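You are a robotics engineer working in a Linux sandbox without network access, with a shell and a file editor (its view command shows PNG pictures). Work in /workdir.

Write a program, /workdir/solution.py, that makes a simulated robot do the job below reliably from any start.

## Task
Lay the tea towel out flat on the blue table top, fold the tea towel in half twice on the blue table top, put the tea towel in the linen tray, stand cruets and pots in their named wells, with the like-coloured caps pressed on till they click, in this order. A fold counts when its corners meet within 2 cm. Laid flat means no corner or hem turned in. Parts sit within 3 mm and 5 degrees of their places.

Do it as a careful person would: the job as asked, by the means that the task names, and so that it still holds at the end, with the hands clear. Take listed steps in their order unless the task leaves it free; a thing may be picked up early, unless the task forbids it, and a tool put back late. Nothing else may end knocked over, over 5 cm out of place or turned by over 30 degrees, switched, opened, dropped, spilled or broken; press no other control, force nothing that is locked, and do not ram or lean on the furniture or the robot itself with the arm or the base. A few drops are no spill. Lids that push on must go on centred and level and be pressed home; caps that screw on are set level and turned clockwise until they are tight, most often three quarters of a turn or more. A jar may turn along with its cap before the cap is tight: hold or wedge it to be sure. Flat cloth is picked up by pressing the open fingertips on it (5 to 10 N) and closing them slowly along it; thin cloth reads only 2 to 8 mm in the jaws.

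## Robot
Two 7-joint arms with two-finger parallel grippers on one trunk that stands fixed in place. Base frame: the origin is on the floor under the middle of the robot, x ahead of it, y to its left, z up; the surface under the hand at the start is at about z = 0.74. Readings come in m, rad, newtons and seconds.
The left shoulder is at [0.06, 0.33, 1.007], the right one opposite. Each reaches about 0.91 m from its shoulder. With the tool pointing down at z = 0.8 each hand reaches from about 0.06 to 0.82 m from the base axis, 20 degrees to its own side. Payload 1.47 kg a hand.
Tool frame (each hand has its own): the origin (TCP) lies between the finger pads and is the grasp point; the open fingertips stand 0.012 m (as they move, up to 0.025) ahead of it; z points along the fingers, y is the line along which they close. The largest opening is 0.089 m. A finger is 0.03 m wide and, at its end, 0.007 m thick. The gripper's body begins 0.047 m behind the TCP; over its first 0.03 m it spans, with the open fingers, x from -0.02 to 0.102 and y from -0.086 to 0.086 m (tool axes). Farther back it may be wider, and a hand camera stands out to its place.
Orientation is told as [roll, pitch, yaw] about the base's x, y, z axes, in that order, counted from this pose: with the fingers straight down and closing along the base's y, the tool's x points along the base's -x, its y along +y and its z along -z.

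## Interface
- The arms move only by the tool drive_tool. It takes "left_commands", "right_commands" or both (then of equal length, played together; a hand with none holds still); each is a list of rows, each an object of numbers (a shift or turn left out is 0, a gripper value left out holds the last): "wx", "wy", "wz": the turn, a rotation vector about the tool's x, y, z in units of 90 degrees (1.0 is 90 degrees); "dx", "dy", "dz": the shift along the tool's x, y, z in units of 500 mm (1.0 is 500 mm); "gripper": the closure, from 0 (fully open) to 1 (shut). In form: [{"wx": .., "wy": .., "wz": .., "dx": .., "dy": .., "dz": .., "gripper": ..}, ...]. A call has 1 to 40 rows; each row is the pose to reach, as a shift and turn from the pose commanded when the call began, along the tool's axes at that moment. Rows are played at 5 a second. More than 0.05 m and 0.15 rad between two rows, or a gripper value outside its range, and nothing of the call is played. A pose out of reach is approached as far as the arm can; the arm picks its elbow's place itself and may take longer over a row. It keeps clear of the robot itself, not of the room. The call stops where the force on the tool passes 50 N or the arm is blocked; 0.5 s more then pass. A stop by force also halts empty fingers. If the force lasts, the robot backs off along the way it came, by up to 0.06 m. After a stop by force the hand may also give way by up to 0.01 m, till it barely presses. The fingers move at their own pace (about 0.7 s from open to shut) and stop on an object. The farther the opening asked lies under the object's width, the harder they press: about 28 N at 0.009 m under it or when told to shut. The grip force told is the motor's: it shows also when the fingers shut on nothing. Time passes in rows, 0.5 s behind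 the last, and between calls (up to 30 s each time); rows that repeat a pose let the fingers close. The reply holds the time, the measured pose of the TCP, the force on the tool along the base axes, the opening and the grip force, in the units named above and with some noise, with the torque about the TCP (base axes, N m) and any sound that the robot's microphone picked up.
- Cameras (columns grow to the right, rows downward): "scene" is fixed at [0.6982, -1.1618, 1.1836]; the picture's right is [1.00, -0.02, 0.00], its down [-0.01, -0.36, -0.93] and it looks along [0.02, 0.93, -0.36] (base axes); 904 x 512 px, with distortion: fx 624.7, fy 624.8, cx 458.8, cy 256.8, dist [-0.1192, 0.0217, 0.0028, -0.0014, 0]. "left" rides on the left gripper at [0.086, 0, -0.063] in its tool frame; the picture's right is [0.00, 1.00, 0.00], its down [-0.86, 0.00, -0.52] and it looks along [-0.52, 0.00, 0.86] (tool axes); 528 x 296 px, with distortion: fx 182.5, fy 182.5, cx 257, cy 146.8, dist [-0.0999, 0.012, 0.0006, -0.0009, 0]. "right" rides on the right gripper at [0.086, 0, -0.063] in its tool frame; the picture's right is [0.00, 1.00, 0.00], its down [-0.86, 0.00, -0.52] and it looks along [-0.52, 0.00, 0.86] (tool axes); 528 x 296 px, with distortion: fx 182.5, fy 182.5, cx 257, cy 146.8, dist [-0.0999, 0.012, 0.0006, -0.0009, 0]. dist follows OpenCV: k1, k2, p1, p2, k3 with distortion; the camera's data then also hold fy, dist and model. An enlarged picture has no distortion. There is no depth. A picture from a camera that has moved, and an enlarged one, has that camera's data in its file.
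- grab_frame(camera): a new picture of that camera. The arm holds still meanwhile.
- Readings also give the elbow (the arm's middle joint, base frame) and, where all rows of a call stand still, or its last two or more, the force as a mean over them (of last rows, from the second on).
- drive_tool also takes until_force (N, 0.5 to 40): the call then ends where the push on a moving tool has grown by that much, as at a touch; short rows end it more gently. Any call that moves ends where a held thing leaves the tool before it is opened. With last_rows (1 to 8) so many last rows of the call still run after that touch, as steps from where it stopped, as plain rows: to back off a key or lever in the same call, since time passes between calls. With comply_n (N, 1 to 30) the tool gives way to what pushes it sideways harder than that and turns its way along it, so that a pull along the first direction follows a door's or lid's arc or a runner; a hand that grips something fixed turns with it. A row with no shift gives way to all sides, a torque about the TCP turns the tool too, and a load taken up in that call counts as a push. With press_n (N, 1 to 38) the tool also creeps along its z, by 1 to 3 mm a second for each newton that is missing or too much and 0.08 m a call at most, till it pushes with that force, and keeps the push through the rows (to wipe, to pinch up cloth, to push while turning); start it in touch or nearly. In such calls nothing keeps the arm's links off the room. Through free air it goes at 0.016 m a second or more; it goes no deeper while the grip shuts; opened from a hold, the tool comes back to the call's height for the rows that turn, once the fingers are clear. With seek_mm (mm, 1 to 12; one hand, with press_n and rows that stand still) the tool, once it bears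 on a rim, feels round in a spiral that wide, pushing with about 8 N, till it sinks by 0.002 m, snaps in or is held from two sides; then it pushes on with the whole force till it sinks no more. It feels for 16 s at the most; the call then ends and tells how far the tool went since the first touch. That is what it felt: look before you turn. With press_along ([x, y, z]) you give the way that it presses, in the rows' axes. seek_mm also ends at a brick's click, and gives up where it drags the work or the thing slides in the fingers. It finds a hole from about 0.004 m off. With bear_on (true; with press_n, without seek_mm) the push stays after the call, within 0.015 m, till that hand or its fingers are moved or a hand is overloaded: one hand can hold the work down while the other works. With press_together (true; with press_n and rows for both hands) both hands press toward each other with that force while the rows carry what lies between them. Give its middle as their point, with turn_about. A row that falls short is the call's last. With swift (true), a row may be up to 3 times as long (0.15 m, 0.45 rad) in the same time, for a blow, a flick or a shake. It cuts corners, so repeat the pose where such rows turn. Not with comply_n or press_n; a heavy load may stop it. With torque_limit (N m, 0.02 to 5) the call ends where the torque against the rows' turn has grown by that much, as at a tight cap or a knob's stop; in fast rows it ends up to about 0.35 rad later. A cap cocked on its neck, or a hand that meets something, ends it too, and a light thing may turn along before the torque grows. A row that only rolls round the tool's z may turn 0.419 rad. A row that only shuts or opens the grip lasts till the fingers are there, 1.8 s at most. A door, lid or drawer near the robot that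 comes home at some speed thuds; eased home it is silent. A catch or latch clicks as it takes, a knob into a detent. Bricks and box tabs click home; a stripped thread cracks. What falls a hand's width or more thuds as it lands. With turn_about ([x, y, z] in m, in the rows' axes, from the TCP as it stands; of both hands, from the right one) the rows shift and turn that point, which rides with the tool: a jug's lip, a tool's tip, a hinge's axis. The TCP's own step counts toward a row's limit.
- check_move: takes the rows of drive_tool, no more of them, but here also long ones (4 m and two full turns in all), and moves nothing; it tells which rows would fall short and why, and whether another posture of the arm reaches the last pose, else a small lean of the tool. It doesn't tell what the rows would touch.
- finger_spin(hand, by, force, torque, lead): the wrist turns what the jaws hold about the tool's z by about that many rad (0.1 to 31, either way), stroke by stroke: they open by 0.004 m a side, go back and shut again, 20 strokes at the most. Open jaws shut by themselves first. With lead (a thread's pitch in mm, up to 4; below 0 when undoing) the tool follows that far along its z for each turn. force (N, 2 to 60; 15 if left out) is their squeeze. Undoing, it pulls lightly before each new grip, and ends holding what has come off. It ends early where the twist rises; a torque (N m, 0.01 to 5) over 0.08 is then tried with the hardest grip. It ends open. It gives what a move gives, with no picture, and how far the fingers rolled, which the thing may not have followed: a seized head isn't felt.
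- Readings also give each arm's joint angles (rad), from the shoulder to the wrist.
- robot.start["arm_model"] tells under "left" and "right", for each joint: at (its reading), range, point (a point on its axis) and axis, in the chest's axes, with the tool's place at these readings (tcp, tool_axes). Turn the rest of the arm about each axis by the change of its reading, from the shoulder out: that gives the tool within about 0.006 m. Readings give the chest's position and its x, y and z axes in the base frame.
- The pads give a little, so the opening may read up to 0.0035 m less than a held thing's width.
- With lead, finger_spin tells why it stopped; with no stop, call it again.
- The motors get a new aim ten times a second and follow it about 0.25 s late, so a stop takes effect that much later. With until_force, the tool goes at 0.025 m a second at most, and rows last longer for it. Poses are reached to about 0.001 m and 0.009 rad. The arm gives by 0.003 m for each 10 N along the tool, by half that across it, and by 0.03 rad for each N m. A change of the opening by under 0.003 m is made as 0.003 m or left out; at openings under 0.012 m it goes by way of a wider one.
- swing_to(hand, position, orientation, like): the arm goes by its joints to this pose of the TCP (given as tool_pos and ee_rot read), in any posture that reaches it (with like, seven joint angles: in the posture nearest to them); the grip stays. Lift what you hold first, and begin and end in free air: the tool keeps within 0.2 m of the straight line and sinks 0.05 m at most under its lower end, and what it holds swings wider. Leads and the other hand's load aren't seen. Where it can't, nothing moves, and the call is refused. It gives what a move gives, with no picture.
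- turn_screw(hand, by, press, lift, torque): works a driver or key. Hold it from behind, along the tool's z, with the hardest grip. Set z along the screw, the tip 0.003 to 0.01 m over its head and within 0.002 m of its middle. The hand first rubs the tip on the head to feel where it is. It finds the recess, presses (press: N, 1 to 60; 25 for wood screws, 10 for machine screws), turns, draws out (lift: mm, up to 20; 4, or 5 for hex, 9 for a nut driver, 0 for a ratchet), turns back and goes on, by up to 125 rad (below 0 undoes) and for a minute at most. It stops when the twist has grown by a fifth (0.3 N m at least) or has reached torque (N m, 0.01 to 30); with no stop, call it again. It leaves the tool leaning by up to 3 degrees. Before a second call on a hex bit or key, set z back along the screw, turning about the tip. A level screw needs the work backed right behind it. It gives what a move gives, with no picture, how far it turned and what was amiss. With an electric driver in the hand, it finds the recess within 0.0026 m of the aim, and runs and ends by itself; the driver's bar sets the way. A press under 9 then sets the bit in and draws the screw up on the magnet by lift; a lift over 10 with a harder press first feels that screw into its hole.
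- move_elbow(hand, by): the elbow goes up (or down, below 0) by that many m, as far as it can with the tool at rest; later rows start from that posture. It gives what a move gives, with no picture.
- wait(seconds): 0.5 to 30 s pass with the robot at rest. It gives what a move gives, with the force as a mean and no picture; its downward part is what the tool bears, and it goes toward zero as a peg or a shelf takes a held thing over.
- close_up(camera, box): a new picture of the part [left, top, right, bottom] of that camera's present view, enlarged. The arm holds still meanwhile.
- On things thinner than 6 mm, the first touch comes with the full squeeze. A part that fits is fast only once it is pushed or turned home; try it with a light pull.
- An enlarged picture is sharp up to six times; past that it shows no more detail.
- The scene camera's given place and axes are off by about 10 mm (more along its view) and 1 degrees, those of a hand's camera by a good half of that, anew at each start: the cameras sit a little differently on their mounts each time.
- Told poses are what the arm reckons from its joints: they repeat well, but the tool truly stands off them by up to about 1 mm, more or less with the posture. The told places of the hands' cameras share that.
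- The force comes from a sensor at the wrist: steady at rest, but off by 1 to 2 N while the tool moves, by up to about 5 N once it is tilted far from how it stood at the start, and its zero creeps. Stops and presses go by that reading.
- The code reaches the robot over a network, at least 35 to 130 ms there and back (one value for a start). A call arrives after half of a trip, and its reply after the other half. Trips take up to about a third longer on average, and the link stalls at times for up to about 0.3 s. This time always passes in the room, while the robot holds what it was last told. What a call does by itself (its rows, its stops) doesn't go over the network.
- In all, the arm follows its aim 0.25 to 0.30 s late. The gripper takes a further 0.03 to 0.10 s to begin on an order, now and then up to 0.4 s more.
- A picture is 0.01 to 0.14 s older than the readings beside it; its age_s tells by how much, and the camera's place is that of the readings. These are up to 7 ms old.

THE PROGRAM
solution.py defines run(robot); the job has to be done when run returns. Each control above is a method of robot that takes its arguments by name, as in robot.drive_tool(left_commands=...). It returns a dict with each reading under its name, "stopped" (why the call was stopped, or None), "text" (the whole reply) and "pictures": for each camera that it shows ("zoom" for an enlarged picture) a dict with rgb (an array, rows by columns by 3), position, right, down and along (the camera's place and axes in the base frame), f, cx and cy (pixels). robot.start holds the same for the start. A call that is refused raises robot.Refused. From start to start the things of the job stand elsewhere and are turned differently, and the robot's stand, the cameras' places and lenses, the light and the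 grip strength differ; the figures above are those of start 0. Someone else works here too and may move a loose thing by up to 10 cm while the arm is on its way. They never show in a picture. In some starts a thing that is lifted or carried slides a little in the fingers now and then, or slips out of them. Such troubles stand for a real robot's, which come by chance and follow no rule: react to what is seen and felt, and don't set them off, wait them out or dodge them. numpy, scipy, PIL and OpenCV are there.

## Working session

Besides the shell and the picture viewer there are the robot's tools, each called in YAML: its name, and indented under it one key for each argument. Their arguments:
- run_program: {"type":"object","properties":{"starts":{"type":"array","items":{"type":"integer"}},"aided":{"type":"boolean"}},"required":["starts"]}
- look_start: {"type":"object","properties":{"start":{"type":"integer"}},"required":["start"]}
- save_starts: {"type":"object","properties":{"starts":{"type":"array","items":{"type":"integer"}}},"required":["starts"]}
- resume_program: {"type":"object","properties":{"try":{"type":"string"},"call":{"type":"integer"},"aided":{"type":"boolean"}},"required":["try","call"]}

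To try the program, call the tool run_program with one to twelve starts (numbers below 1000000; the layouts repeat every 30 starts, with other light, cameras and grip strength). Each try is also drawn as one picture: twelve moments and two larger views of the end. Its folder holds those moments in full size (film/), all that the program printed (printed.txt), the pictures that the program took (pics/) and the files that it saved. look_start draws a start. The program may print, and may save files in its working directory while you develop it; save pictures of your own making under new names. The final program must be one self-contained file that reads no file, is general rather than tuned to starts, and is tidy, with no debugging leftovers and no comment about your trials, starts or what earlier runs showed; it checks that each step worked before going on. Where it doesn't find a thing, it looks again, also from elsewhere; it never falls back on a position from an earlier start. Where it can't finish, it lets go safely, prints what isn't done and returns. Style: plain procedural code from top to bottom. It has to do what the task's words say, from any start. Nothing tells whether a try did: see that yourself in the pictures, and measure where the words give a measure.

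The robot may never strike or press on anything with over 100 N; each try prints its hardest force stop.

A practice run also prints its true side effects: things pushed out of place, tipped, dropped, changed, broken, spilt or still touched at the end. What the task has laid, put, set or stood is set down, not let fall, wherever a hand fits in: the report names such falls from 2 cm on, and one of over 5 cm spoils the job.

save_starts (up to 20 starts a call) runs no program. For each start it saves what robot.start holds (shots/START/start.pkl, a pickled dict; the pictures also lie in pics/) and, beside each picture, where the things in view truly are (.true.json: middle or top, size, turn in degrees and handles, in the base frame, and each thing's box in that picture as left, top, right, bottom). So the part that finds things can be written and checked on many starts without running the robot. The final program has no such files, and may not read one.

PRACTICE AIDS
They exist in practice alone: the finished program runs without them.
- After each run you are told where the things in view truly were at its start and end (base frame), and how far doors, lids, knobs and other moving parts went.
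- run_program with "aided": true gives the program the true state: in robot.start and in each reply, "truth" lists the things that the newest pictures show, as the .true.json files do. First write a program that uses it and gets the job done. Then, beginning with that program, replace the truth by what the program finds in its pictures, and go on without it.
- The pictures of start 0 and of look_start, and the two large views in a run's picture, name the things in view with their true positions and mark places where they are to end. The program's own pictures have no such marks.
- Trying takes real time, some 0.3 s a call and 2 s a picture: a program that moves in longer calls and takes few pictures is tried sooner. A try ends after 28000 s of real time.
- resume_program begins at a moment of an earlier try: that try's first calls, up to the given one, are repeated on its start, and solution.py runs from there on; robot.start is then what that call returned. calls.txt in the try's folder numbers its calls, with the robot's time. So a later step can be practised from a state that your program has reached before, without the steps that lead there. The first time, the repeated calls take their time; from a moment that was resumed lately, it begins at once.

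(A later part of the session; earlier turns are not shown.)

```bash
cd /workdir && cat src/20_see.py src/30_find.py
```

```text
# ---------------------------------------------------------------- seeing

def camera_of(picture, mount=None):
    """The place and axes of a picture's camera, corrected by how it sits on its mount."""
    mount = state["mount"][picture["hand"]] if mount is None else mount
    axes = np.stack([picture["right"], picture["down"], picture["along"]], axis=1)
    return picture["position"] + axes @ mount[:3], axes @ Rotation.from_rotvec(mount[3:]).as_matrix()


def project(picture, points):
    origin, axes = camera_of(picture)
    local = (points - origin) @ axes
    depth = np.maximum(local[..., 2], 1e-3)
    x, y = local[..., 0] / depth, local[..., 1] / depth
    if "dist" in picture:
        k1, k2, p1, p2 = picture["dist"][:4]
        r2 = np.minimum(x * x + y * y, 5.0)
        radial = 1 + k1 * r2 + k2 * r2 * r2
        x, y = (x * radial + 2 * p1 * x * y + p2 * (r2 + 2 * x * x),
                y * radial + p1 * (r2 + 2 * y * y) + 2 * p2 * x * y)
    return np.stack([picture["f"] * x + picture["cx"], picture.get("fy", picture["f"]) * y + picture["cy"]], axis=-1)


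def snapshot(hand):
    return dict(state["robot"].grab_frame(camera=hand)["pictures"][hand], hand=hand, gap=gap_of(hand))


def enlargement(hand, points):
    """A picture of just the part of the hand camera's view that holds these points."""
    position, axes = pose_of(hand)
    pitch = math.radians(CAMERA_PITCH)
    lens = dict(state["lens"][hand], hand=hand, position=position + axes @ CAMERA_IN_TOOL, right=axes[:, 1],
                down=axes @ [-math.cos(pitch), 0, -math.sin(pitch)], along=axes @ [-math.sin(pitch), 0, math.cos(pitch)])
    pixels = project(lens, np.asarray(points))
    size = np.array(lens["rgb"].shape[1::-1])
    low = np.clip(pixels.min(axis=0), 0, size - 40)
    high = np.clip(pixels.max(axis=0), low + 40, size)
    box = [int(value) for value in (*low, *high)]
    return dict(state["robot"].close_up(camera=hand, box=box)["pictures"]["zoom"], hand=hand, gap=gap_of(hand))


def ring(centre, radius, height=0.0):
    return np.array([above(centre[:2] + radius * heading(angle), height) for angle in range(0, 360, 20)])


def view_pose(hand, point, height, azimuth=None):
    """A pose from which the camera sees the point from this height, from as nearly overhead as the arm can."""
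    radial = outward(hand, point)
    azimuth = radial if azimuth is None else azimuth
    for back in sorted(np.arange(-0.2, 0.45, 0.01), key=abs):
        axes = lean(math.degrees(math.atan2(back, height)), radial) @ attitude(azimuth, CAMERA_PITCH - 13)
        pose = (above(np.asarray(point)[:2] - back * heading(radial), height) - axes @ CAMERA_IN_TOOL, axes)
        if not too_far(hand, pose) and not too_near(hand, pose):
            return pose
    raise Trouble("no view of that place is in reach")


def log_colours(rgb):
    """Redness, blueness and lightness, on scales on which the light's colour is a mere offset."""
    logs = np.log(cv2.GaussianBlur(rgb.astype(np.float32), (0, 0), 0.8) + 4)
    return np.stack([logs[..., 0] - logs[..., 1], logs[..., 2] - logs[..., 1], logs.mean(axis=2)], axis=-1)


def table_colour(picture):
    """The colour of the blue top, which is the bluest large thing in a wide view."""
    colours = log_colours(picture["rgb"]).reshape(-1, 3)
    colours = colours[colours[:, 2] > np.median(colours[:, 2]) - 0.3]
    blueness = colours[:, 1] - colours[:, 0]
    return np.median(colours[blueness > np.percentile(blueness, 90) - 0.12], axis=0)


def tints(picture):
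    return log_colours(picture["rgb"]) - state["blue"][picture["hand"]]


def sample(picture, image, points):
    """An image's values at points in space, and which of them are in view and not behind the fingers."""
    pixels = project(picture, points).astype(np.float32)
    seen = np.all((pixels >= 1) & (pixels <= np.array(image.shape[1::-1]) - 2), axis=-1)
    sideways, down = np.moveaxis((pixels - [picture["cx"], picture["cy"]]) / picture["f"], -1, 0)
    seen &= (down < 0.21) | ((down < 0.65) & (np.abs(sideways) < 4 * picture["gap"] - 0.02))
    flat = np.resize(pixels, (pixels[..., 0].size // 1000 + 1, 1000, 2))
    values = cv2.remap(image, flat, None, cv2.INTER_LINEAR).reshape(-1, *image.shape[2:])
    return values[:seen.size].reshape(*seen.shape, *image.shape[2:]), seen


def flatten(picture, image, centre, radius, cell, height=0.0):
    """Resample an image on a level square grid; gives the values, where they are in view, and the grid's points."""
    steps = np.arange(radius, -radius, -cell)
    grid = np.stack(np.meshgrid(centre[0] + steps, centre[1] + steps, [TABLE_Z + height], indexing="ij"), axis=-1)[:, :, 0]
    return (*sample(picture, image, grid), grid[..., :2])


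def disc(radius):
    return cv2.getStructuringElement(cv2.MORPH_ELLIPSE, (2 * radius + 1, 2 * radius + 1))


def tidy(mask, radius):
    """The mask without specks, threads and pinholes."""
    mask = cv2.morphologyEx(mask.astype(np.uint8), cv2.MORPH_CLOSE, disc(1))
    return cv2.morphologyEx(mask, cv2.MORPH_OPEN, disc(radius)) > 0


# ---------------------------------------------------------------- finding things

CRUET = dict(radius=0.021, height=0.102, shoulder=0.07, grip=0.05, rims=((0.102, 0.0053), (0.102, 0.0075), (0.07, 0.021)))
POT = dict(radius=0.018, height=0.06, shoulder=0.05, grip=0.031, rims=((0.06, 0.012), (0.05, 0.018)))
CAP = dict(radius=0.0135, height=0.02, shoulder=0.02, grip=0.004, rims=((0.02, 0.0133),))
SHAPE = {"oil cruet": CRUET, "vinegar cruet": CRUET, "salt pot": POT, "pepper pot": POT, "green cap": CAP, "purple cap": CAP}
COLOUR = {"oil cruet": "green", "vinegar cruet": "purple", "salt pot": "cream", "pepper pot": "dark",
          "green cap": "green", "purple cap": "purple"}
TABLE_SIZE = (0.69, 1.09)
TRAY_SIZE, TRAY_HEIGHT = (0.32, 0.24), 0.05
STAND_SIZE, STAND_HEIGHT = (0.132, 0.14), 0.024
WELL_COLUMN, WELL_ROWS, LABEL_ROWS = 0.033, (0.04, -0.03), (0.008, -0.059)


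def ramp(values, low, high):
    return np.clip((values - low) / (high - low), 0, 1)


def likeness(picture, colour):
    """How well each pixel fits a named colour, from 0 to 1."""
    red, blue, light = np.moveaxis(tints(picture), -1, 0)
    hue, chroma = np.degrees(np.arctan2(blue, red)), np.hypot(red, blue)
    green = ramp(chroma, 0.15, 0.3) * ramp(np.abs(hue + 100), 36, 26)
    purple = ramp(chroma, 0.14, 0.26) * ramp(np.abs(hue - 35), 45, 32)
    if colour == "dark":
        around = cv2.resize(ndimage.percentile_filter(light[::8, ::8], 65, size=13), light.shape[::-1])
        return ramp(around - light, 0.25, 0.75) * (1 - green) * (1 - purple) * ramp(red, 0.7, 0.5)
    if colour == "cream":
        return ramp(chroma, 0.2, 0.3) * ramp(chroma, 0.68, 0.58) * ramp(np.abs(hue + 57), 22, 14) * ramp(light, -0.95, -0.7)
    if colour == "wood":
        return ramp(np.abs(hue + 50), 24, 16)
    if colour == "blue":
        return ramp(red - blue, 0.3, 0.18) * ramp(chroma, 0.28, 0.2) * ramp(light, -1.2, -0.9)
    return green if colour == "green" else purple


def mean_seen(samples, enough=0.5):
    """The mean, for each row of sampled points, over the views that show enough of the row."""
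    total = weight = 0
    for values, seen in samples:
        counts = seen.mean(axis=-1) >= enough
        total = total + counts * (values * seen).sum(axis=-1) / np.maximum(seen.sum(axis=-1), 1)
        weight = weight + counts
    return total / np.maximum(weight, 1)


def find_table(pictures):
    """The near right and the far left corner of the blue top."""
    views = [flatten(picture, likeness(picture, "blue"), (0.62, -0.3), 0.5, 0.003) for picture in pictures]
    labels = ndimage.label(tidy(mean_seen([(blue[..., None], seen[..., None]) for blue, seen, _ in views]) > 0.5, 5))[0]
    blue, grid = labels == 1 + np.argmax(np.bincount(labels.ravel())[1:]), views[0][2]
    fronts = np.where(blue, grid[..., 0], 9).min(axis=0)[blue.sum(axis=0) > 50]
    rights = np.where(blue, grid[..., 1], 9).min(axis=1)[blue.sum(axis=1) > 50]
    corner = np.array([np.percentile(fronts, 35), np.percentile(rights, 35)])
    return corner, corner + TABLE_SIZE


def on_table(points, margin):
    low, high = np.array(state["table"])
    return np.all((points[..., :2] > low + margin) & (points[..., :2] < high - margin), axis=-1)


def local(points, place):
    """Points in the axes of a place, which is (centre, yaw)."""
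    return (np.asarray(points)[..., :2] - place[0]) @ np.stack([heading(place[1]), heading(place[1] + 90)], axis=1)


def spot(place, along, across, height=0.0):
    return above(place[0] + along * heading(place[1]) + across * heading(place[1] + 90), height)


def clear_of(points, place, size):
    """How far points lie outside a rectangle."""
    beyond = np.abs(local(points, place)) - np.array(size) / 2
    return np.linalg.norm(np.maximum(beyond, 0), axis=-1) + np.minimum(beyond.max(axis=-1), 0)


def refine(score, start, reach, step):
    """The best parameters on ever finer grids round `start`, and their score."""
    best, reach, step = np.array(start, float), np.array(reach, float), np.array(step, float)
    for _ in range(3):
        trials = best + np.array(list(itertools.product(*[np.arange(-r, r + s / 2, s) for r, s in zip(reach, step)])))
        scores = score(trials)
        best, reach, step = trials[np.argmax(scores)], step, step / 3
    return best, scores.max()


def placed(points, trials):
    """A model's points at each of many places (x, y, yaw)."""
    turns = Rotation.from_euler("z", trials[:, 2:], degrees=True).as_matrix()
    return np.einsum("tij,pj->tpi", turns, points) + (trials * [1, 1, 0])[:, None]


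def table_points(step, margin=0.0):
    low, high = state["table"]
    return np.stack(np.meshgrid(*[np.arange(a + margin, b - margin, step) for a, b in zip(low, high)]), axis=-1).reshape(-1, 2)


def tinted(pictures, images, places, height):
    """Those of the places at which, at this height, some picture shows the colour."""
    points = np.column_stack([places, np.full(len(places), TABLE_Z + height)])[None]
    return places[np.max([np.prod(sample(picture, image, points), axis=0)[0] for picture, image in zip(pictures, images)], axis=0) > 0.2]


def find_wooden(pictures, size, height, chroma, places):
    """Where among these places a wooden rectangle of this size and depth of colour lies, or None."""
    images = [likeness(picture, "wood") * ramp(np.linalg.norm(tints(picture)[..., :2], axis=-1), chroma - 0.06, chroma + 0.06)
              for picture in pictures]
    shares = np.linspace(-1, 1, 5)
    border = np.array([(a, b) for a in shares for b in shares if max(abs(a), abs(b)) == 1])
    inner, outer = [np.array([above(point, height) for margin in margins for point in border * (np.array(size) / 2 + margin)])
                    for margins in ((-0.003, -0.01, -0.025), (0.003, 0.01, 0.025))]

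    def score(trials):
        insides, outsides = [[sample(picture, image, placed(points, trials)) for picture, image in zip(pictures, images)]
                             for points in (inner, outer)]
        return mean_seen(insides, 0.7) - mean_seen(outsides)

    trials = np.array([(*place, yaw) for place in tinted(pictures, images, places, height) for yaw in range(-90, 90, 10)])
    if len(trials) == 0:
        return None
    best, fit = refine(score, trials[np.argmax(score(trials))], [0.016, 0.016, 9], [0.004, 0.004, 3])
    DEV["score"] = fit  #dev
    return (best[:2], best[2]) if fit > 0.55 else None


def find_tray(pictures):
    return find_wooden(pictures, TRAY_SIZE, TRAY_HEIGHT, 0.5, table_points(0.015, 0.11))


def find_stand(pictures):
    places = table_points(0.01, 0.05)
    return find_wooden(pictures, STAND_SIZE, STAND_HEIGHT, 0.3, places[clear_of(places, state["tray"], TRAY_SIZE) > 0.06])


def contrast(picture, image, inner, outer):
    """How sharply the image changes between pairs of points, as a mean over each row of pairs."""
    (one, seen), (two, _) = sample(picture, image, inner), sample(picture, image, outer)
    return mean_seen([(np.sqrt(np.linalg.norm(one - two, axis=-1)), seen)], 0.2)


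def fit_stand(picture, place):
    """The stand's exact place, by where its outline parts wood from table."""
    colours, camera = cv2.GaussianBlur(tints(picture)[..., :2], (0, 0), 1.0), camera_of(picture)[0]
    inner, outer = [], []
    for normal in np.array([(1, 0), (0, 1), (-1, 0), (0, -1)]):
        middle = normal * STAND_SIZE / 2
        height = 0.0 if (local(camera, place) - middle) @ normal > 0 else STAND_HEIGHT
        for share in np.linspace(-0.058, 0.058, 14):
            inner.append([*(middle + share * normal[::-1] - 0.0009 * normal), TABLE_Z + height])
            outer.append([*(middle + share * normal[::-1] + 0.0009 * normal), TABLE_Z + height])

    best, score = refine(lambda trials: contrast(picture, colours, placed(inner, trials), placed(outer, trials)),
                         [*place[0], place[1]], [0.012, 0.012, 8], [0.0015, 0.0015, 1.6])
    return (best[:2], best[2]), score


def read_labels(picture, place):
    """Turn the stand's place till its labels lie under its wells; tell the wells apart by the length of their names."""
    light = log_colours(picture["rgb"])[..., 2]

    def lettering(turned, column, row):
        patch = [[spot(turned, column + x, row + y, STAND_HEIGHT) for x in np.arange(-0.026, 0.0261, 0.001)]
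                 for y in np.arange(-0.004, 0.0041, 0.001)]
        return (sample(picture, light, np.array(patch))[0] > wood + 0.4).any(axis=0).mean()

    top, seen, grid = flatten(picture, light, place[0], 0.06, 0.002, STAND_HEIGHT)
    wood = np.percentile(top[seen & (clear_of(grid, place, STAND_SIZE) < 0)], 65)
    readings = []
    for turn in (0, 90, 180, 270):
        turned = (place[0], wrap(place[1] + turn))
        readings.append((np.array([[lettering(turned, side * WELL_COLUMN, row) for side in (-1, 1)] for row in LABEL_ROWS]), turned))
    lengths, place = max(readings, key=lambda reading: reading[0].min() + reading[0].mean())
    if lengths.min() < 0.2:
        raise Trouble("the names on the stand cannot be read")
    wells = {}
    for row, pair, names in zip(WELL_ROWS, lengths, (("oil cruet", "vinegar cruet"), ("salt pot", "pepper pot"))):
        wells.update({name: (WELL_COLUMN * (2 * side - 1), row) for name, side in zip(names, np.argsort(pair))})
    return place, wells


def behind_others(camera, points, name):
    """Which points line up, for a camera, with a taller thing whose place is known."""
    hidden = np.zeros(points.shape[:-1], bool)
    for other, place in state["things"].items():
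        shape = SHAPE[other]
        if shape["height"] > SHAPE[name]["height"]:
            for height in np.linspace(0, shape["height"], 6):
                crossing = camera + (points - camera) * (camera[2] - TABLE_Z - height) / (camera[2] - points[..., 2:])
                hidden |= np.linalg.norm(crossing[..., :2] - place, axis=-1) < shape["radius"] * (1.15 if height < 0.09 else 0.7)
    return hidden


def upright_fit(picture, image, name, places, floor):
    """For each place, how a thing standing there stands out in a likeness image, sampled over its body."""
    shape, camera = SHAPE[name], camera_of(picture)[0]
    radius, heights = shape["radius"], floor + shape["shoulder"] * np.array([0.2, 0.5, 0.8, 1.0])
    away = (places - camera[:2]) / (np.linalg.norm(places - camera[:2], axis=1, keepdims=True) + 1e-9)

    def values(offsets):
        points = np.stack([np.column_stack([places + ahead * away + aside * away[:, ::-1] * [1, -1], np.full(len(places), TABLE_Z + z)])
                           for ahead, aside, z in offsets], axis=1)
        found, seen = sample(picture, image, points)
        return found, seen & ~behind_others(camera, points, name)

    inside, seen = values([(0, side * 0.65 * radius, z) for z in heights for side in (-1, 0, 1)]
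                          + [(-0.65 * radius, 0, heights[0]), (0.65 * radius, 0, heights[-1]), (0, 0, floor + 0.9 * shape["height"])])
    wide = radius + 0.006
    outside = values([(0, side * wide, z) for z in heights[1:] for side in (-1, 1)]
                     + [(-wide, 0, floor), (wide, 0, floor + shape["height"])] * 2)[0]
    return inside - outside.mean(axis=1, keepdims=True), seen


def find_upright(pictures, name, near=(0.62, -0.2), reach=0.5):
    """Where on the open table, within reach of a point, a thing stands; None if it is not seen there."""
    images = [likeness(picture, COLOUR[name]) for picture in pictures]
    places = table_points(0.004)
    places = places[(np.linalg.norm(places - near, axis=1) < reach) & (clear_of(places, state["tray"], TRAY_SIZE) > 0.005)
                    & (clear_of(places, state["stand"], STAND_SIZE) > 0.005)]
    places = tinted(pictures, images, places, SHAPE[name]["height"] / 3) if len(places) else places
    if len(places) == 0:
        return None

    def score(trials):
        return mean_seen([upright_fit(picture, image, name, trials, 0.0) for picture, image in zip(pictures, images)], 0.6)

    best, fit = refine(score, places[np.argmax(score(places))], [0.003, 0.003], [0.0015, 0.0015])
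    DEV["score"] = fit  #dev
    return best if fit > 0.6 else None


def fit_rims(picture, rims, place, floor=0.0, reach=0.012):
    """The exact place of a round thing, by its circular edges, and how sharp they are there."""
    colours, spokes = log_colours(picture["rgb"]), np.array([heading(angle) for angle in range(0, 360, 10)])
    inner, outer = [np.array([above((radius + offset) * spoke, floor + height) for height, radius in rims for spoke in spokes])
                    for offset in (-0.0007, 0.0007)]

    def score(trials):
        shifts = np.column_stack([trials, np.zeros(len(trials))])[:, None]
        return contrast(picture, colours, inner + shifts, outer + shifts)

    return refine(score, place, [reach, reach], [0.0009, 0.0009])
```

```bash
cd /workdir && cat src/40_cloth.py
```

```text
# ---------------------------------------------------------------- the towel: seeing it

TOWEL_LENGTH, TOWEL_WIDTH = 0.48, 0.32
CLOTH_CELL = 0.0015


def bay(along, across, height=0.0):
    """A point of the place kept for the towel, counted from the middle of its near hem."""
    origin, yaw = state["bay"]
    return above(origin + along * heading(yaw) + across * heading(yaw + 90), height)


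def in_bay(points):
    origin, yaw = state["bay"]
    return (np.asarray(points)[..., :2] - origin) @ np.stack([heading(yaw), heading(yaw + 90)], axis=1)


def towel_outline(picture, centre, radius):
    """The outline of the red and cream cloth on the table, as points in their order round it."""
    colours, seen, grid = flatten(picture, tints(picture), centre, radius, CLOTH_CELL, 0.002)
    red, blue, light = np.moveaxis(colours, -1, 0)
    cloth = seen & (red - blue > 0.25) & (red > 0.1) & (blue < -0.1) & (blue > -0.36 - 0.1 * np.maximum(red - 0.5, 0))
    cloth &= (light > -0.75) | (red > 0.3)
    edge = state["table"][0]
    cloth &= grid[..., 0] > edge + 0.002
    checks = cloth & (red > 0.65)
    labels, count = ndimage.label(tidy(cloth, 2))
    shares = ndimage.sum(checks, labels, range(1, count + 1))
    if count == 0 or shares.max() < 100:
        raise Trouble("the towel is not in view")
    mask = (labels == 1 + np.argmax(shares)).astype(np.uint8)
    contour = max(cv2.findContours(mask, cv2.RETR_EXTERNAL, cv2.CHAIN_APPROX_NONE)[0], key=len)[:, 0]
    show(picture, centre, radius, contour)  #dev
    return grid[contour[:, 1], contour[:, 0]]


def see_towel(hand, centre, radius, height, azimuth=None):
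    travel({hand: [view_pose(hand, centre, height, azimuth)]})
    return towel_outline(enlargement(hand, ring(centre, radius)), centre, radius + 0.1)


def corner_toward(outline, direction):
    """The outline's farthest point in a direction, and the way from there into the cloth."""
    index = int(np.argmax(outline @ direction))
    tip = outline[index]
    arms = []
    for way in (1, -1):
        walk = np.roll(outline, -index, axis=0)[::way]
        arms.append(unit(walk[np.argmax(np.linalg.norm(walk - tip, axis=1) > 0.055)] - tip))
    return tip, unit(arms[0] + arms[1])


# ---------------------------------------------------------------- the towel: handling it

def holds_cloth(hand):
    return gap_of(hand) > 0.0009


def check_holds(*hands):
    for hand in hands:
        if not holds_cloth(hand):
            raise Trouble(f"the {hand} hand has lost the towel")


def jaw_azimuth(line, near):
    """The azimuth, nearest to `near`, at which the jaws close along a line."""
    return near + wrap(bearing(line) + 90 - near, 180)


def squeeze(hands, gap, lift=0.0):
    """Ask for an opening, in rows that stir the hand a little so that they do not wait for the fingers."""
    play({hand: [(raised(pose_of(hand), lift + 0.0001 * (1 + i % 2)), gap if i or not lift else None) for i in range(4)]
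          for hand in hands})


def close_firmly(hands, lift=0.0, force=15):
    """Close on cloth in stages till the grip is this strong, as the cloth gives way bit by bit."""
    for gap in (0.0042, 0.0004, 0.0):
        if hands:
            squeeze(hands, gap, lift)
        hands, lift = [hand for hand in hands if state["reading"][hand + "_grip_force"] < force], 0.0


def pinch(grasps, gap, tilt=0, force=5):
    """Gather the cloth between the fingertips; `grasps` gives each hand (middle, azimuth, drift while closing)."""
    poses = {hand: tip_pose(hand, above(middle, 0), azimuth, tilt, level=True) for hand, (middle, azimuth, _) in grasps.items()}
    poses = {hand: raised(pose, 0.015 * abs(pose[1][2, 0])) for hand, pose in poses.items()}
    travel({hand: [raised(pose, 0.07), raised(pose, 0.002)] for hand, pose in poses.items()}, gap=gap)
    shares = [0, 0, 0] + list(np.linspace(0, 1, 7)[1:]) + [1]
    rows = {}
    for hand, (_, _, drift) in grasps.items():
        position, axes = pose_of(hand)
        rows[hand] = [((position + share * np.append(drift, 0) + 0.0001 * (1 + i % 2) * axes[:, 0], axes),
                       gap + share * (0.011 - gap)) for i, share in enumerate(shares)]
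    play(rows, press_n=force)
    squeeze(list(grasps), 0.0042, 0.0035)
    set_gap(list(grasps), 0)
    return [hand for hand in grasps if not holds_cloth(hand)]


def let_go(hands, height=0.12):
    set_gap(hands, 0.05)
    rise(hands, height)


def pinch_tip(hand, centre, direction, near=0.0):
    """Find the cloth's corner that points in a direction, and take hold of it."""
    for attempt in range(4):
        outline = see_towel(hand, centre, 0.22, 0.34)
        tip, inward = corner_toward(outline, direction)
        print("tip", tip, inward)  #dev
        middle = tip + (0.028 + 0.006 * attempt) * inward
        if not pinch({hand: (middle, jaw_azimuth(inward, near), np.zeros(2))}, 0.05 + 0.008 * attempt):
            return
        let_go([hand])
        centre = tip
    raise Trouble("the towel's corner could not be pinched")


def pull_taut(longest):
    """Move the hands apart till the cloth between them pulls; gives its length."""
    line = unit(tip_of("left") - tip_of("right"))
    span = np.linalg.norm(tip_of("left") - tip_of("right"))
    if span < longest:
        travel({hand: [(pose_of(hand)[0] + SIDE[hand] * line * (longest - span) / 2, pose_of(hand)[1])] for hand in HANDS},
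               until_force=2.0)
    check_holds(*HANDS)
    span = np.linalg.norm(tip_of("left") - tip_of("right"))
    print("span", span)  #dev
    return span


def level_route(span, stations):
    """Routes for both hands, `span` apart across the bay, through stations (along, height)."""
    return {hand: [(bay(along, SIDE[hand] * span / 2, height), azimuth_of(hand)) for along, height in stations] for hand in HANDS}


def take_heap(hand):
    """Pick the crumpled towel up by a fold on its top."""
    for attempt in range(5):
        middle = see_towel(hand, bay(0.22, 0), 0.25, 0.42).mean(axis=0)
        pose = tip_pose(hand, above(middle, 0.018 - 0.004 * attempt), -30, level=True)
        travel({hand: [raised(pose, 0.1), pose]}, gap=0.04)
        close_firmly([hand], force=3)
        if holds_cloth(hand):
            return
        let_go([hand])
    raise Trouble("the towel could not be picked up")


def hook(hand):
    """Where the hand holds the towel up for the other one."""
    return np.array([0.52, 0.09 * SIDE[hand], 1.52])


def pointing(toward, tilt):
    """Tool axes with the fingers raised toward an azimuth and the camera underneath."""
    return lean(tilt, toward) @ attitude(toward + 180)


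def side_view(hand, point, offset):
    """The pose from which the camera looks level at a point, from `offset` degrees off the arm's own direction."""
    toward = -90 * SIDE[hand]
    axes = pointing(toward + offset / 2, 90 - CAMERA_PITCH)
    return point - 0.28 * np.append(heading(toward + offset), 0) - axes @ CAMERA_IN_TOOL, axes


def hanging_cloth(picture):
    """Where a level view shows the towel's stripes against the walls, and where their dark red crossings."""
    colours = log_colours(picture["rgb"])
    colours -= np.median(colours[90:190, 140:380].reshape(-1, 3), axis=0)
    red, blue = colours[..., 0], colours[..., 1]
    reddish = (red > 0.07) & (blue > -0.07 - 0.1 * red) & (blue < 0.2)
    stripes = tidy(reddish & (red + 0.7 * blue > 0.13), 1)
    labels, count = ndimage.label(cv2.dilate(stripes.astype(np.uint8), disc(5)))
    stripes &= ndimage.maximum(np.indices(labels.shape)[0], labels, range(count + 1))[labels] > 140
    stripes = ndimage.binary_dilation(stripes, iterations=14, mask=reddish & (red + 0.7 * blue > 0.08))
    return cv2.dilate(cv2.morphologyEx(stripes.astype(np.uint8), cv2.MORPH_CLOSE, disc(12)), disc(2)), stripes & (red > 0.55)


def lowest_point(pictures, plumb):
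    """The lowest point near a plumb line that is cloth in all the pictures.

    A pale corner hardly shows against the wall, so it is taken to reach a little lower than its stripes."""
    steps = np.arange(-0.15, 0.151, 0.004)
    points = np.stack(np.meshgrid(plumb[0] + steps, plumb[1] + steps, np.arange(0.9, 1.36, 0.004)), axis=-1).reshape(-1, 3)
    masks = [hanging_cloth(picture) for picture in pictures]
    for picture, (cloth, _) in zip(pictures, masks):
        pixels = np.round(project(picture, points)).astype(int)
        seen = np.all((pixels >= 0) & (pixels < cloth.shape[::-1]), axis=1)
        points = points[seen][cloth[pixels[seen, 1], pixels[seen, 0]] > 0]
    if len(points) < 50:
        raise Trouble("the hanging towel is not in view")
    low = np.sort(points[:, 2])[3]
    tip = np.append(np.median(points[points[:, 2] < low + 0.015, :2], axis=0), low)
    for picture, (_, crossings) in zip(pictures, masks):
        if np.any(np.linalg.norm(np.argwhere(crossings)[:, ::-1] - project(picture, tip), axis=1) < 6):
            return tip
    return tip - [0, 0, 0.016]


def find_lowest_corner(holder):
    """Look at the hanging towel from the side, lower it to a handy height and look again."""
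    hand, plumb = OTHER[holder], hook(holder)

    def look(point, offsets):
        pictures = []
        for offset in offsets:
            travel({hand: [side_view(hand, point, offset)]})
            pictures.append(snapshot(hand))
        DEV.setdefault("shots", []).extend(dict(p, truth=DEV["truth"], plumb=plumb) for p in pictures)  #dev
        return lowest_point(pictures, plumb)

    corner = look(np.append(plumb[:2], 1.14), (-25, 25))
    if corner[2] > 1.05:
        carry({holder: [(plumb - [0, 0, corner[2] - 1.02], azimuth_of(holder))]})
    corner = look(np.array([np.clip(corner[0], 0.47, 0.54), np.clip(corner[1], plumb[1] - 0.03, plumb[1] + 0.03), 1.035]), (28, 0, -28))
    true = min(next(t for t in DEV["truth"] if t["name"] == "tea towel")["own_corners"], key=lambda c: c[2])  #dev
    print("LOW", corner - true, "true", np.array(true) - plumb)  #dev
    return corner


def take_lowest_corner(holder):
    """Hang the towel from one hand and take its lowest corner with the other; gives the length between them."""
    taker = OTHER[holder]
    spin = {hand: 90 * SIDE[hand] for hand in HANDS}
    carry({holder: [(above(tip_of(holder), max(0.2, tip_of(holder)[2] - TABLE_Z)), azimuth_of(holder)), (hook(holder), spin[holder])],
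           taker: [(np.array([0.45, 0.28 * SIDE[taker], 1.15]), spin[taker])]})
    check_holds(holder)
    corner = find_lowest_corner(holder)
    axes = pointing(-spin[taker], 85)
    grasp = corner + [0, 0, 0.016]
    travel({taker: [(grasp - 0.11 * axes[:, 2], axes), (grasp, axes)]}, gap=FULL_GAP)
    squeeze([taker], 0.0042)
    set_gap([taker], 0)
    check_holds(*HANDS)
    length = np.linalg.norm(tip_of("left") - tip_of("right"))
    travel({hand: [tip_pose(hand, bay(0.15, SIDE[hand] * (length - 0.01) / 2, 0.45), spin[hand])] for hand in HANDS})
    return pull_taut(0.62)


def take_opposite_corners():
    take_heap("right")
    holder = "right"
    for turn in range(5):
        span = take_lowest_corner(holder)
        if span > 0.52 and turn:
            return span, holder
        loose, holder = holder, OTHER[holder]
        carry({holder: [(hook(holder), 90 * SIDE[holder])],
               loose: [(hook(holder) + [0, 0.45 * span * SIDE[loose], -0.7 * span], 90 * SIDE[loose])]})
        set_gap([loose], FULL_GAP)
    raise Trouble("the towel's opposite corners were not found")


def take_short_side(span, keeper):
    """From two opposite corners, lay the other two on the table and change one hand over to the keeper's neighbour."""
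    changer, side, yaw = OTHER[keeper], SIDE[keeper], state["bay"][1]
    carry(level_route(span - 0.025, [(0.03, 0.33), (0.22, 0.14), (0.30, 0.11)]), step=0.03)
    carry({changer: [(bay(0.30, -0.12 * side, 0.04), azimuth_of(changer))]})
    let_go([changer], 0.2)
    pinch_tip(changer, bay(0.14, 0.05 * side), heading(yaw + 145 * side), yaw - 20 * side)
    carry({keeper: [(bay(0.25, 0.18 * side, 0.25), yaw + 45 * side), (bay(0.1, 0.11 * side, 0.52), yaw)],
           changer: [(bay(0.12, -0.02 * side, 0.25), azimuth_of(changer)), (bay(0.1, -0.11 * side, 0.52), yaw)]})


def lay_away():
    """Hang the towel before the table and draw it over the edge into the bay."""
    span = pull_taut(0.33) - 0.006
    origin, yaw = state["bay"]
    start = origin - heading(yaw) * (origin[0] - state["table"][0] + 0.06) / heading(yaw)[0]
    carry({hand: [(above(start + [0, SIDE[hand] * span / 2], height), yaw) for height in (0.52, 0.38)] for hand in HANDS})
    peek(start)  #dev
    carry(level_route(span, [(0.15, 0.22), (0.38, 0.06), (0.46, 0.012)]), step=0.03)
    check_holds(*HANDS)
    let_go(HANDS, 0.2)


def true_corners():
    return np.array(next(t for t in DEV["truth"] if t["name"] == "tea towel")["own_corners"])[:, :2]


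def inspect(tag, centre, radius):
    yaw = state["bay"][1]
    travel({"right": [rest_pose("right")], "left": [view_pose("left", centre, 0.45, yaw + 70)]})
    picture = enlargement("left", ring(centre, radius))
    DEV.setdefault("shots", []).append(dict(picture, truth=DEV["truth"], tag=tag, blue=state["blue"]["left"], bay=state["bay"], table=state["table"]))
    pickle.dump(DEV["shots"], open("shots.pkl", "wb"))
    print("LOOK", tag, np.round(in_bay(true_corners()) * 1000).astype(int).tolist(), next(t for t in DEV["truth"] if t["name"] == "tea towel")["lies_open"])
    return towel_outline(picture, centre, radius)


def fold_lengthwise(variant):
    yaw = state["bay"][1]
    true = true_corners()
    index = {(hand, end): np.argmax(true @ heading(yaw + SIDE[hand] * angle)) for hand in HANDS for end, angle in (("near", 135), ("far", 45))}
    near = {hand: true[index[hand, "near"]] for hand in HANDS}
    across = unit(near["left"] - near["right"])
    along = np.array([across[1], -across[0]])
    grasps, inset = {}, {}
    for hand in HANDS:
        inward = -SIDE[hand] * across
        if variant == 1:
            grasps[hand] = (near[hand] + 0.028 * inward + 0.013 * along, bearing(along), 0.015 * inward)
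            inset[hand] = (0.043, 0.013)
        else:
            grasps[hand] = (near[hand] + 0.018 * inward + 0.026 * along, bearing(along) + 90 * SIDE[hand], np.zeros(2))
            inset[hand] = (0.018, 0.026)
    if pinch(grasps, 0.042):
        raise Trouble("a near corner was missed")
    span = distance(tip_of("left"), tip_of("right"))
    crease = in_bay(np.array([max(state["table"][0] + 0.04, 0.42), state["bay"][0][1]]))[0]
    offset = in_bay((tip_of("left") + tip_of("right")) / 2)[1]
    carry({hand: [(bay(a, offset + SIDE[hand] * span / 2, h), azimuth_of(hand)) for a, h in ((0.03, 0.1), (crease - 0.085, 0.22), (crease + 0.1, 0.13))] for hand in HANDS}, step=0.03)
    for hand in HANDS:
        DEV["shots"].append(dict(snapshot(hand), truth=DEV["truth"], tag="mid", blue=state["blue"][hand], bay=state["bay"], table=state["table"]))
    true = true_corners()
    far = {hand: true[index[hand, "far"]] for hand in HANDS}
    across = unit(far["left"] - far["right"])
    along = np.array([across[1], -across[0]])
    middle = (far["left"] + far["right"]) / 2 - inset["left"][1] * along
    carry({hand: [(above(middle + SIDE[hand] * across * span / 2 - back * along, h), azimuth_of(hand)) for back, h in ((0.04, 0.045), (0.0, 0.012))] for hand in HANDS}, step=0.025)
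    peek()
    let_go(HANDS, 0.15)
    DEV["pairs"] = index
    true = true_corners()
    print("MISS1", [np.round(1000 * (in_bay(true[index[hand, "near"]]) - in_bay(true[index[hand, "far"]]))) for hand in HANDS])


def fold_crosswise(variant):
    yaw = state["bay"][1]
    true, index = true_corners(), DEV["pairs"]
    far = {hand: (true[index[hand, "far"]] + true[index[hand, "near"]]) / 2 for hand in HANDS}
    across = unit(far["left"] - far["right"])
    along = np.array([across[1], -across[0]])
    width = distance(far["left"], far["right"])
    spots = {"left": far["right"] - 0.022 * along, "right": far["right"] - 0.215 * along}
    inset = {1: 0.026, 2: 0.014, 3: 0.035}[variant]
    for hand in ("right", "left"):
        if pinch({hand: (spots[hand] + inset * across, bearing(along), np.zeros(2))}, 0.045 if variant < 3 else 0.06, 25 * (hand == "right"), 9 if variant == 3 else 6):
            raise Trouble("a side corner was missed")
    length = width - 2 * inset
    travel({hand: [tip_pose(hand, above(spots[hand] + (inset + share * length) * across, h), bearing(along), 25 * (hand == "right"), level=True)
                   for share, h in ((0.1, 0.04), (0.5, 0.115), (0.85, 0.05), (1, 0.016))] for hand in HANDS}, step=0.025)
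    peek()
    set_gap(HANDS, 0.05)
    travel({hand: [raised(pose_of(hand), 0.12)] for hand in HANDS})
```

```bash
cd /workdir && cat src/80_dev.py src/90_exp.py; cat t/fake.py; cat t/ld.py
```

```text
import time, builtins, pickle
DEV = {"t0": time.time(), "n": 0, "log": None, "k": 0}
np.set_printoptions(precision=3, suppress=True, linewidth=200)
def print(*a):
    if DEV["log"] is None: DEV["log"] = open("log.txt", "w")
    builtins.print(*a, file=DEV["log"], flush=True)
IDS = {(0.54, 0.03, 1.03): 0, (0.44, 0.16, 1.02): 1, (0.46, 0.05, 0.99): 2, (0.38, 0.07, 1.06): 3, (0.46, 0.02, 1.06): 4, (0.45, 0.09, 0.99): 5, (0.46, 0.2, 0.99): 6, (0.45, 0.11, 0.99): 7, (0.36, 0.14, 1.09): 8, (0.5, 0.08, 0.98): 9, (0.51, 0.1, 1.03): 10, (0.38, 0.07, 1.09): 11, (0.39, 0.03, 1.08): 12, (0.44, 0.14, 1.06): 13, (0.44, 0.15, 1.02): 14, (0.46, -0.0, 1.01): 15, (0.39, 0.05, 1.06): 16, (0.39, 0.06, 1.07): 17, (0.46, 0.07, 1.03): 18, (0.39, 0.05, 1.08): 19, (0.49, 0.1, 1.01): 20, (0.44, 0.14, 0.99): 21, (0.58, 0.22, 0.99): 22, (0.44, 0.16, 1.03): 23, (0.39, 0.03, 1.05): 24, (0.39, 0.05, 1.09): 25, (0.49, 0.1, 1.04): 26, (0.46, 0.04, 0.99): 27, (0.45, 0.09, 1.03): 28, (0.46, 0.02, 1.05): 29}
class Spy:
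    def __init__(self, robot):
        self.robot = robot; self.start = robot.start; self.Refused = robot.Refused
        if "left_tool_pos" in robot.start:
            DEV["id"] = min(IDS.items(), key=lambda kv: np.linalg.norm(np.array(kv[0]) - robot.start["left_tool_pos"]))[1]
    def __getattr__(self, name):
        def go(**kw):
            import inspect
            who = [f.function for f in inspect.stack()[1:7] if f.function not in ("call", "play", "travel", "carry", "go", "run", "<module>")][:2]
            r = getattr(self.robot, name)(**kw); DEV["n"] += 1
            o = "%d %s" % (DEV["n"], "<".join(who))
            if "left_tool_pos" in r:
                o += " t%.0f/%.0f" % (r["t"], time.time() - DEV["t0"])
                for h in HANDS:
                    if h + "_commands" in kw or kw.get("hand") == h:
                        o += " %s%s F%s g%.1f/%.0f" % (h[0].upper(), np.round(np.array(r[h + "_tool_pos"]) * 1000).astype(int).tolist(), np.round(r[h + "_force"]).astype(int).tolist(), r[h + "_finger_gap"] * 1000, r[h + "_grip_force"])
                        if DEV.get("joints") or (h == "left" and r["left_elbow"][1] > 0.39): o += " E%s J%s" % (np.round(np.array(r[h + "_elbow"]) * 1000).astype(int).tolist(), np.round(np.degrees(r[h + "_joint angles"])).astype(int).tolist())
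                if r["stopped"]: o += " STOP " + r["stopped"][:90]
                for l in r["text"].split("\n"):
                    if "out of reach" in l or "sound" in l.lower() or "click" in l or "thud" in l: o += " !!" + l[:170]
                for t in r.get("truth") or []:
                    if t["name"] == "tea towel" and "bay" in state:
                        c = np.array(t["own_corners"]); c = np.c_[in_bay(c), c[:, 2] - TABLE_Z]
                        o += " C%s o%.2f" % (np.round(c * 1000).astype(int).tolist(), t["lies_open"])
                print(o.replace(", ", ","))
            if r.get("truth"): DEV["truth"] = r["truth"]
            return r
        return go
def peek(at=None):
    pic = dict(state["robot"].start["pictures"]["scene"], hand="scene"); state["mount"]["scene"] = np.zeros(6)
    u = project(pic, above(bay(0.2, 0) if at is None else at, 0))
    state["robot"].close_up(camera="scene", box=[int(u[0] - 220), int(max(0, u[1] - 230)), int(u[0] + 220), int(max(0, u[1] - 230) + 250)])
def show(picture, centre, radius, contour):
    im = flatten(picture, picture["rgb"], centre, radius, CLOTH_CELL, 0.002)[0][..., ::-1].copy()
    im[contour[:, 1], contour[:, 0]] = (0, 255, 0)
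    for t in DEV.get("truth", []):
        if t["name"] == "tea towel":
            for i, c in enumerate(t["own_corners"]):
                p = (int((centre[1] + radius - c[1]) / CLOTH_CELL), int((centre[0] + radius - c[0]) / CLOTH_CELL))
                cv2.circle(im, p, 3, (0, 255, 255), 1); cv2.putText(im, str(i), p, 0, 0.5, (0, 255, 255))
    cv2.imwrite("o%03d.png" % DEV["n"], im)
def truth_layout(robot):
    th = {}
    for t in robot.start["truth"]: th.setdefault(t["name"], t)
    top = th["blue table top"]["top"]; state["table"] = (top[0] - 0.345, top[1] - 0.545)
    tr = th["linen tray"]; st = th["wooden cruet stand"]
    T = rectangle(np.array(tr.get("top", tr.get("centre"))), (0.32, 0.24), tr["yaw"]); Q = rectangle(np.array(st["centre"]), st["size"], st["yaw"])
    it = [np.array([t["centre"][:2]]) for n, t in th.items() if ("cruet" in n or "pot" in n) and "stand" not in n]
    best = (-9,)
    for a in range(-24, 25, 4):
        x = max(state["table"][0] + 0.025, 0.31) + 0.16 * abs(math.sin(math.radians(a)))
        for y in np.arange(-0.2, 0.25, 0.01):
            o = np.array([x, y]); R = rectangle(o + 0.24 * heading(a), (0.48, 0.32), a)
            c = min([separation(R, T), separation(R, Q)] + [separation(R, p) - 0.02 for p in it])
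            c = min(c, 0.04) - abs(a) * 0.001 - 0.02 * abs(y)
            if c > best[0]: best = (c, o, a)
    state["bay"] = best[1:]; print("bay", best, state["table"])
def run(robot):
    state.update(robot=Spy(robot), reading=robot.start, mount={hand: np.zeros(6) for hand in HANDS})
    truth_layout(robot)
    unfold_arms()
    state["lens"] = {hand: snapshot(hand) for hand in HANDS}
    state["blue"] = {hand: table_colour(state["lens"][hand]) for hand in HANDS}
    v1, v2 = {4: (1, 1), 2: (2, 1), 14: (2, 2), 7: (2, 3), 11: (1, 2), 21: (2, 1), 1: (1, 3), 5: (2, 2)}.get(DEV["id"], (2, 1))
    try:
        print("VARIANT", v1, v2)
        take_short_side(*take_opposite_corners())
        lay_away()
        inspect("flat", bay(0.24, 0), 0.33)
        fold_lengthwise(v1)
        inspect("fold1", np.mean(true_corners(), axis=0) - [0.12, 0], 0.24)
        fold_crosswise(v2)
        inspect("fold2", np.mean(true_corners(), axis=0) - [0.12, 0.08], 0.2)
    except (Trouble, robot.Refused) as trouble:
        print("TROUBLE", trouble)
        peek()
    pickle.dump(DEV.get("shots"), open("shots.pkl", "wb"))
# kinematic stand-in for the robot: checks row limits and catches coding slips
import pickle,sys,numpy as np,importlib.util,json
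from scipy.spatial.transform import Rotation as Rot
sys.path.insert(0,'/workdir')
D=np.diag([-1.,1,-1])
class Fake:
    class Refused(Exception): pass
    def __init__(s,n):
        from lay import truth
        s.start=pickle.load(open(f'/workdir/shots/{n}/start.pkl','rb')); s.start['truth']=list(truth(n).values()); s.r=dict(s.start); s.r.pop('truth')
    def P(s,h): return np.array(s.r[h+'_tool_pos']),Rot.from_euler('xyz',s.r[h+'_ee_rot']).as_matrix()@D
    def put(s,h,p,R): s.r[h+'_tool_pos']=list(p); s.r[h+'_ee_rot']=list(Rot.from_matrix(R@D).as_euler('xyz'))
    def swing_to(s,hand,position,orientation,like): s.r[hand+'_tool_pos']=position; s.r[hand+'_ee_rot']=orientation; return dict(s.r)
    def wait(s,seconds): return dict(s.r)
    def drive_tool(s,**k):
        for h in('left','right'):
            if h+'_commands' not in k: continue
            p0,R0=s.P(h); p,R=p0,R0; rows=k[h+'_commands']; assert 1<=len(rows)<=40; json.dumps(k)
            for w in rows:
                q=p0+R0@[w.get(a,0)*.5 for a in('dx','dy','dz')]; Q=R0@Rot.from_rotvec([w.get(a,0)*np.pi/2 for a in('wx','wy','wz')]).as_matrix()
                assert np.linalg.norm(q-p)<=.05 and Rot.from_matrix(R.T@Q).magnitude()<=.15,(np.linalg.norm(q-p),Rot.from_matrix(R.T@Q).magnitude())
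                p,R=q,Q
                if 'gripper' in w: s.r[h+'_finger_gap']=max(.002,.089*(1-w['gripper']))
                if s.mod.np.linalg.norm(s.mod.wrist_offset(h,(p,R)))>.635 and not getattr(s,'far',0): s.far=1; print('FAR',h,p)
            s.put(h,p,R)
        s.r['t']+=.5+.2*len(rows)
        return dict(s.r)
    def grab_frame(s,camera): return dict(pictures={camera:s.start['pictures'][camera]})
    def close_up(s,camera,box): return dict(pictures={'zoom':s.start['pictures'][camera]})
def load():
    sp=importlib.util.spec_from_file_location('sol','/workdir/solution.py'); m=importlib.util.module_from_spec(sp); sp.loader.exec_module(m); return m
if __name__=='__main__':
  import os; os.chdir('/tmp')
  for n in map(int,sys.argv[1:]):
    m=load(); f=Fake(n); f.mod=m
    def outl(pic,c,r):
        R=m.rectangle(m.bay(.24,0),(.48,.32),m.state['bay'][1]) if r>.3 else m.rectangle(np.array(c),(.1,.1),45)
        return np.concatenate([np.linspace(a,b,100) for a,b in zip(R,np.roll(R,-1,0))])
    m.towel_outline=outl
    m.lowest_point=lambda P,p: m.tip_of('left' if p[1]>0 else 'right')+[0.05,0.02,-0.3 if f.r['t']<25 else -0.54] # hang
    m.true_corners=lambda: m.rectangle(m.bay(.24,0),(.48,.32),m.state['bay'][1]); m.DEV['truth']=f.start['truth']; m.peek=lambda *a:0
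    m.run(f); print(n,open('log.txt').read().splitlines()[0],'t',f.r['t'],[l for l in open('log.txt') if 'TROUBLE' in l])
# load the sources as a module without touching solution.py
import glob,types,pickle,sys,numpy as np
sys.path.insert(0,'/workdir')
from lay import truth
def load(*parts):
    m=types.ModuleType('m'); t=''.join(open(glob.glob(f'/workdir/src/{p}*.py')[0]).read() for p in parts)
    m.DEV={}; m.show=lambda *a:0
    open('/tmp/m_src.py','w').write(t); exec(compile(t,'/tmp/m_src.py','exec'),m.__dict__); m.state['mount']={h:np.zeros(6) for h in m.HANDS}; return m
SETS=[('009',s) for s in (0,3,4,5,7,8,10,12,17,24,26,29)]+[('011',s) for s in range(12)]
def shots(r,s): return [dict({'gap':.089},**p) for p in pickle.load(open(f'/workdir/runs/{r}_start{s}/shots.pkl','rb'))]
def mounts():
    return pickle.load(open('/workdir/t/mounts.pkl','rb'))
np.set_printoptions(precision=1,suppress=True,linewidth=200)
```

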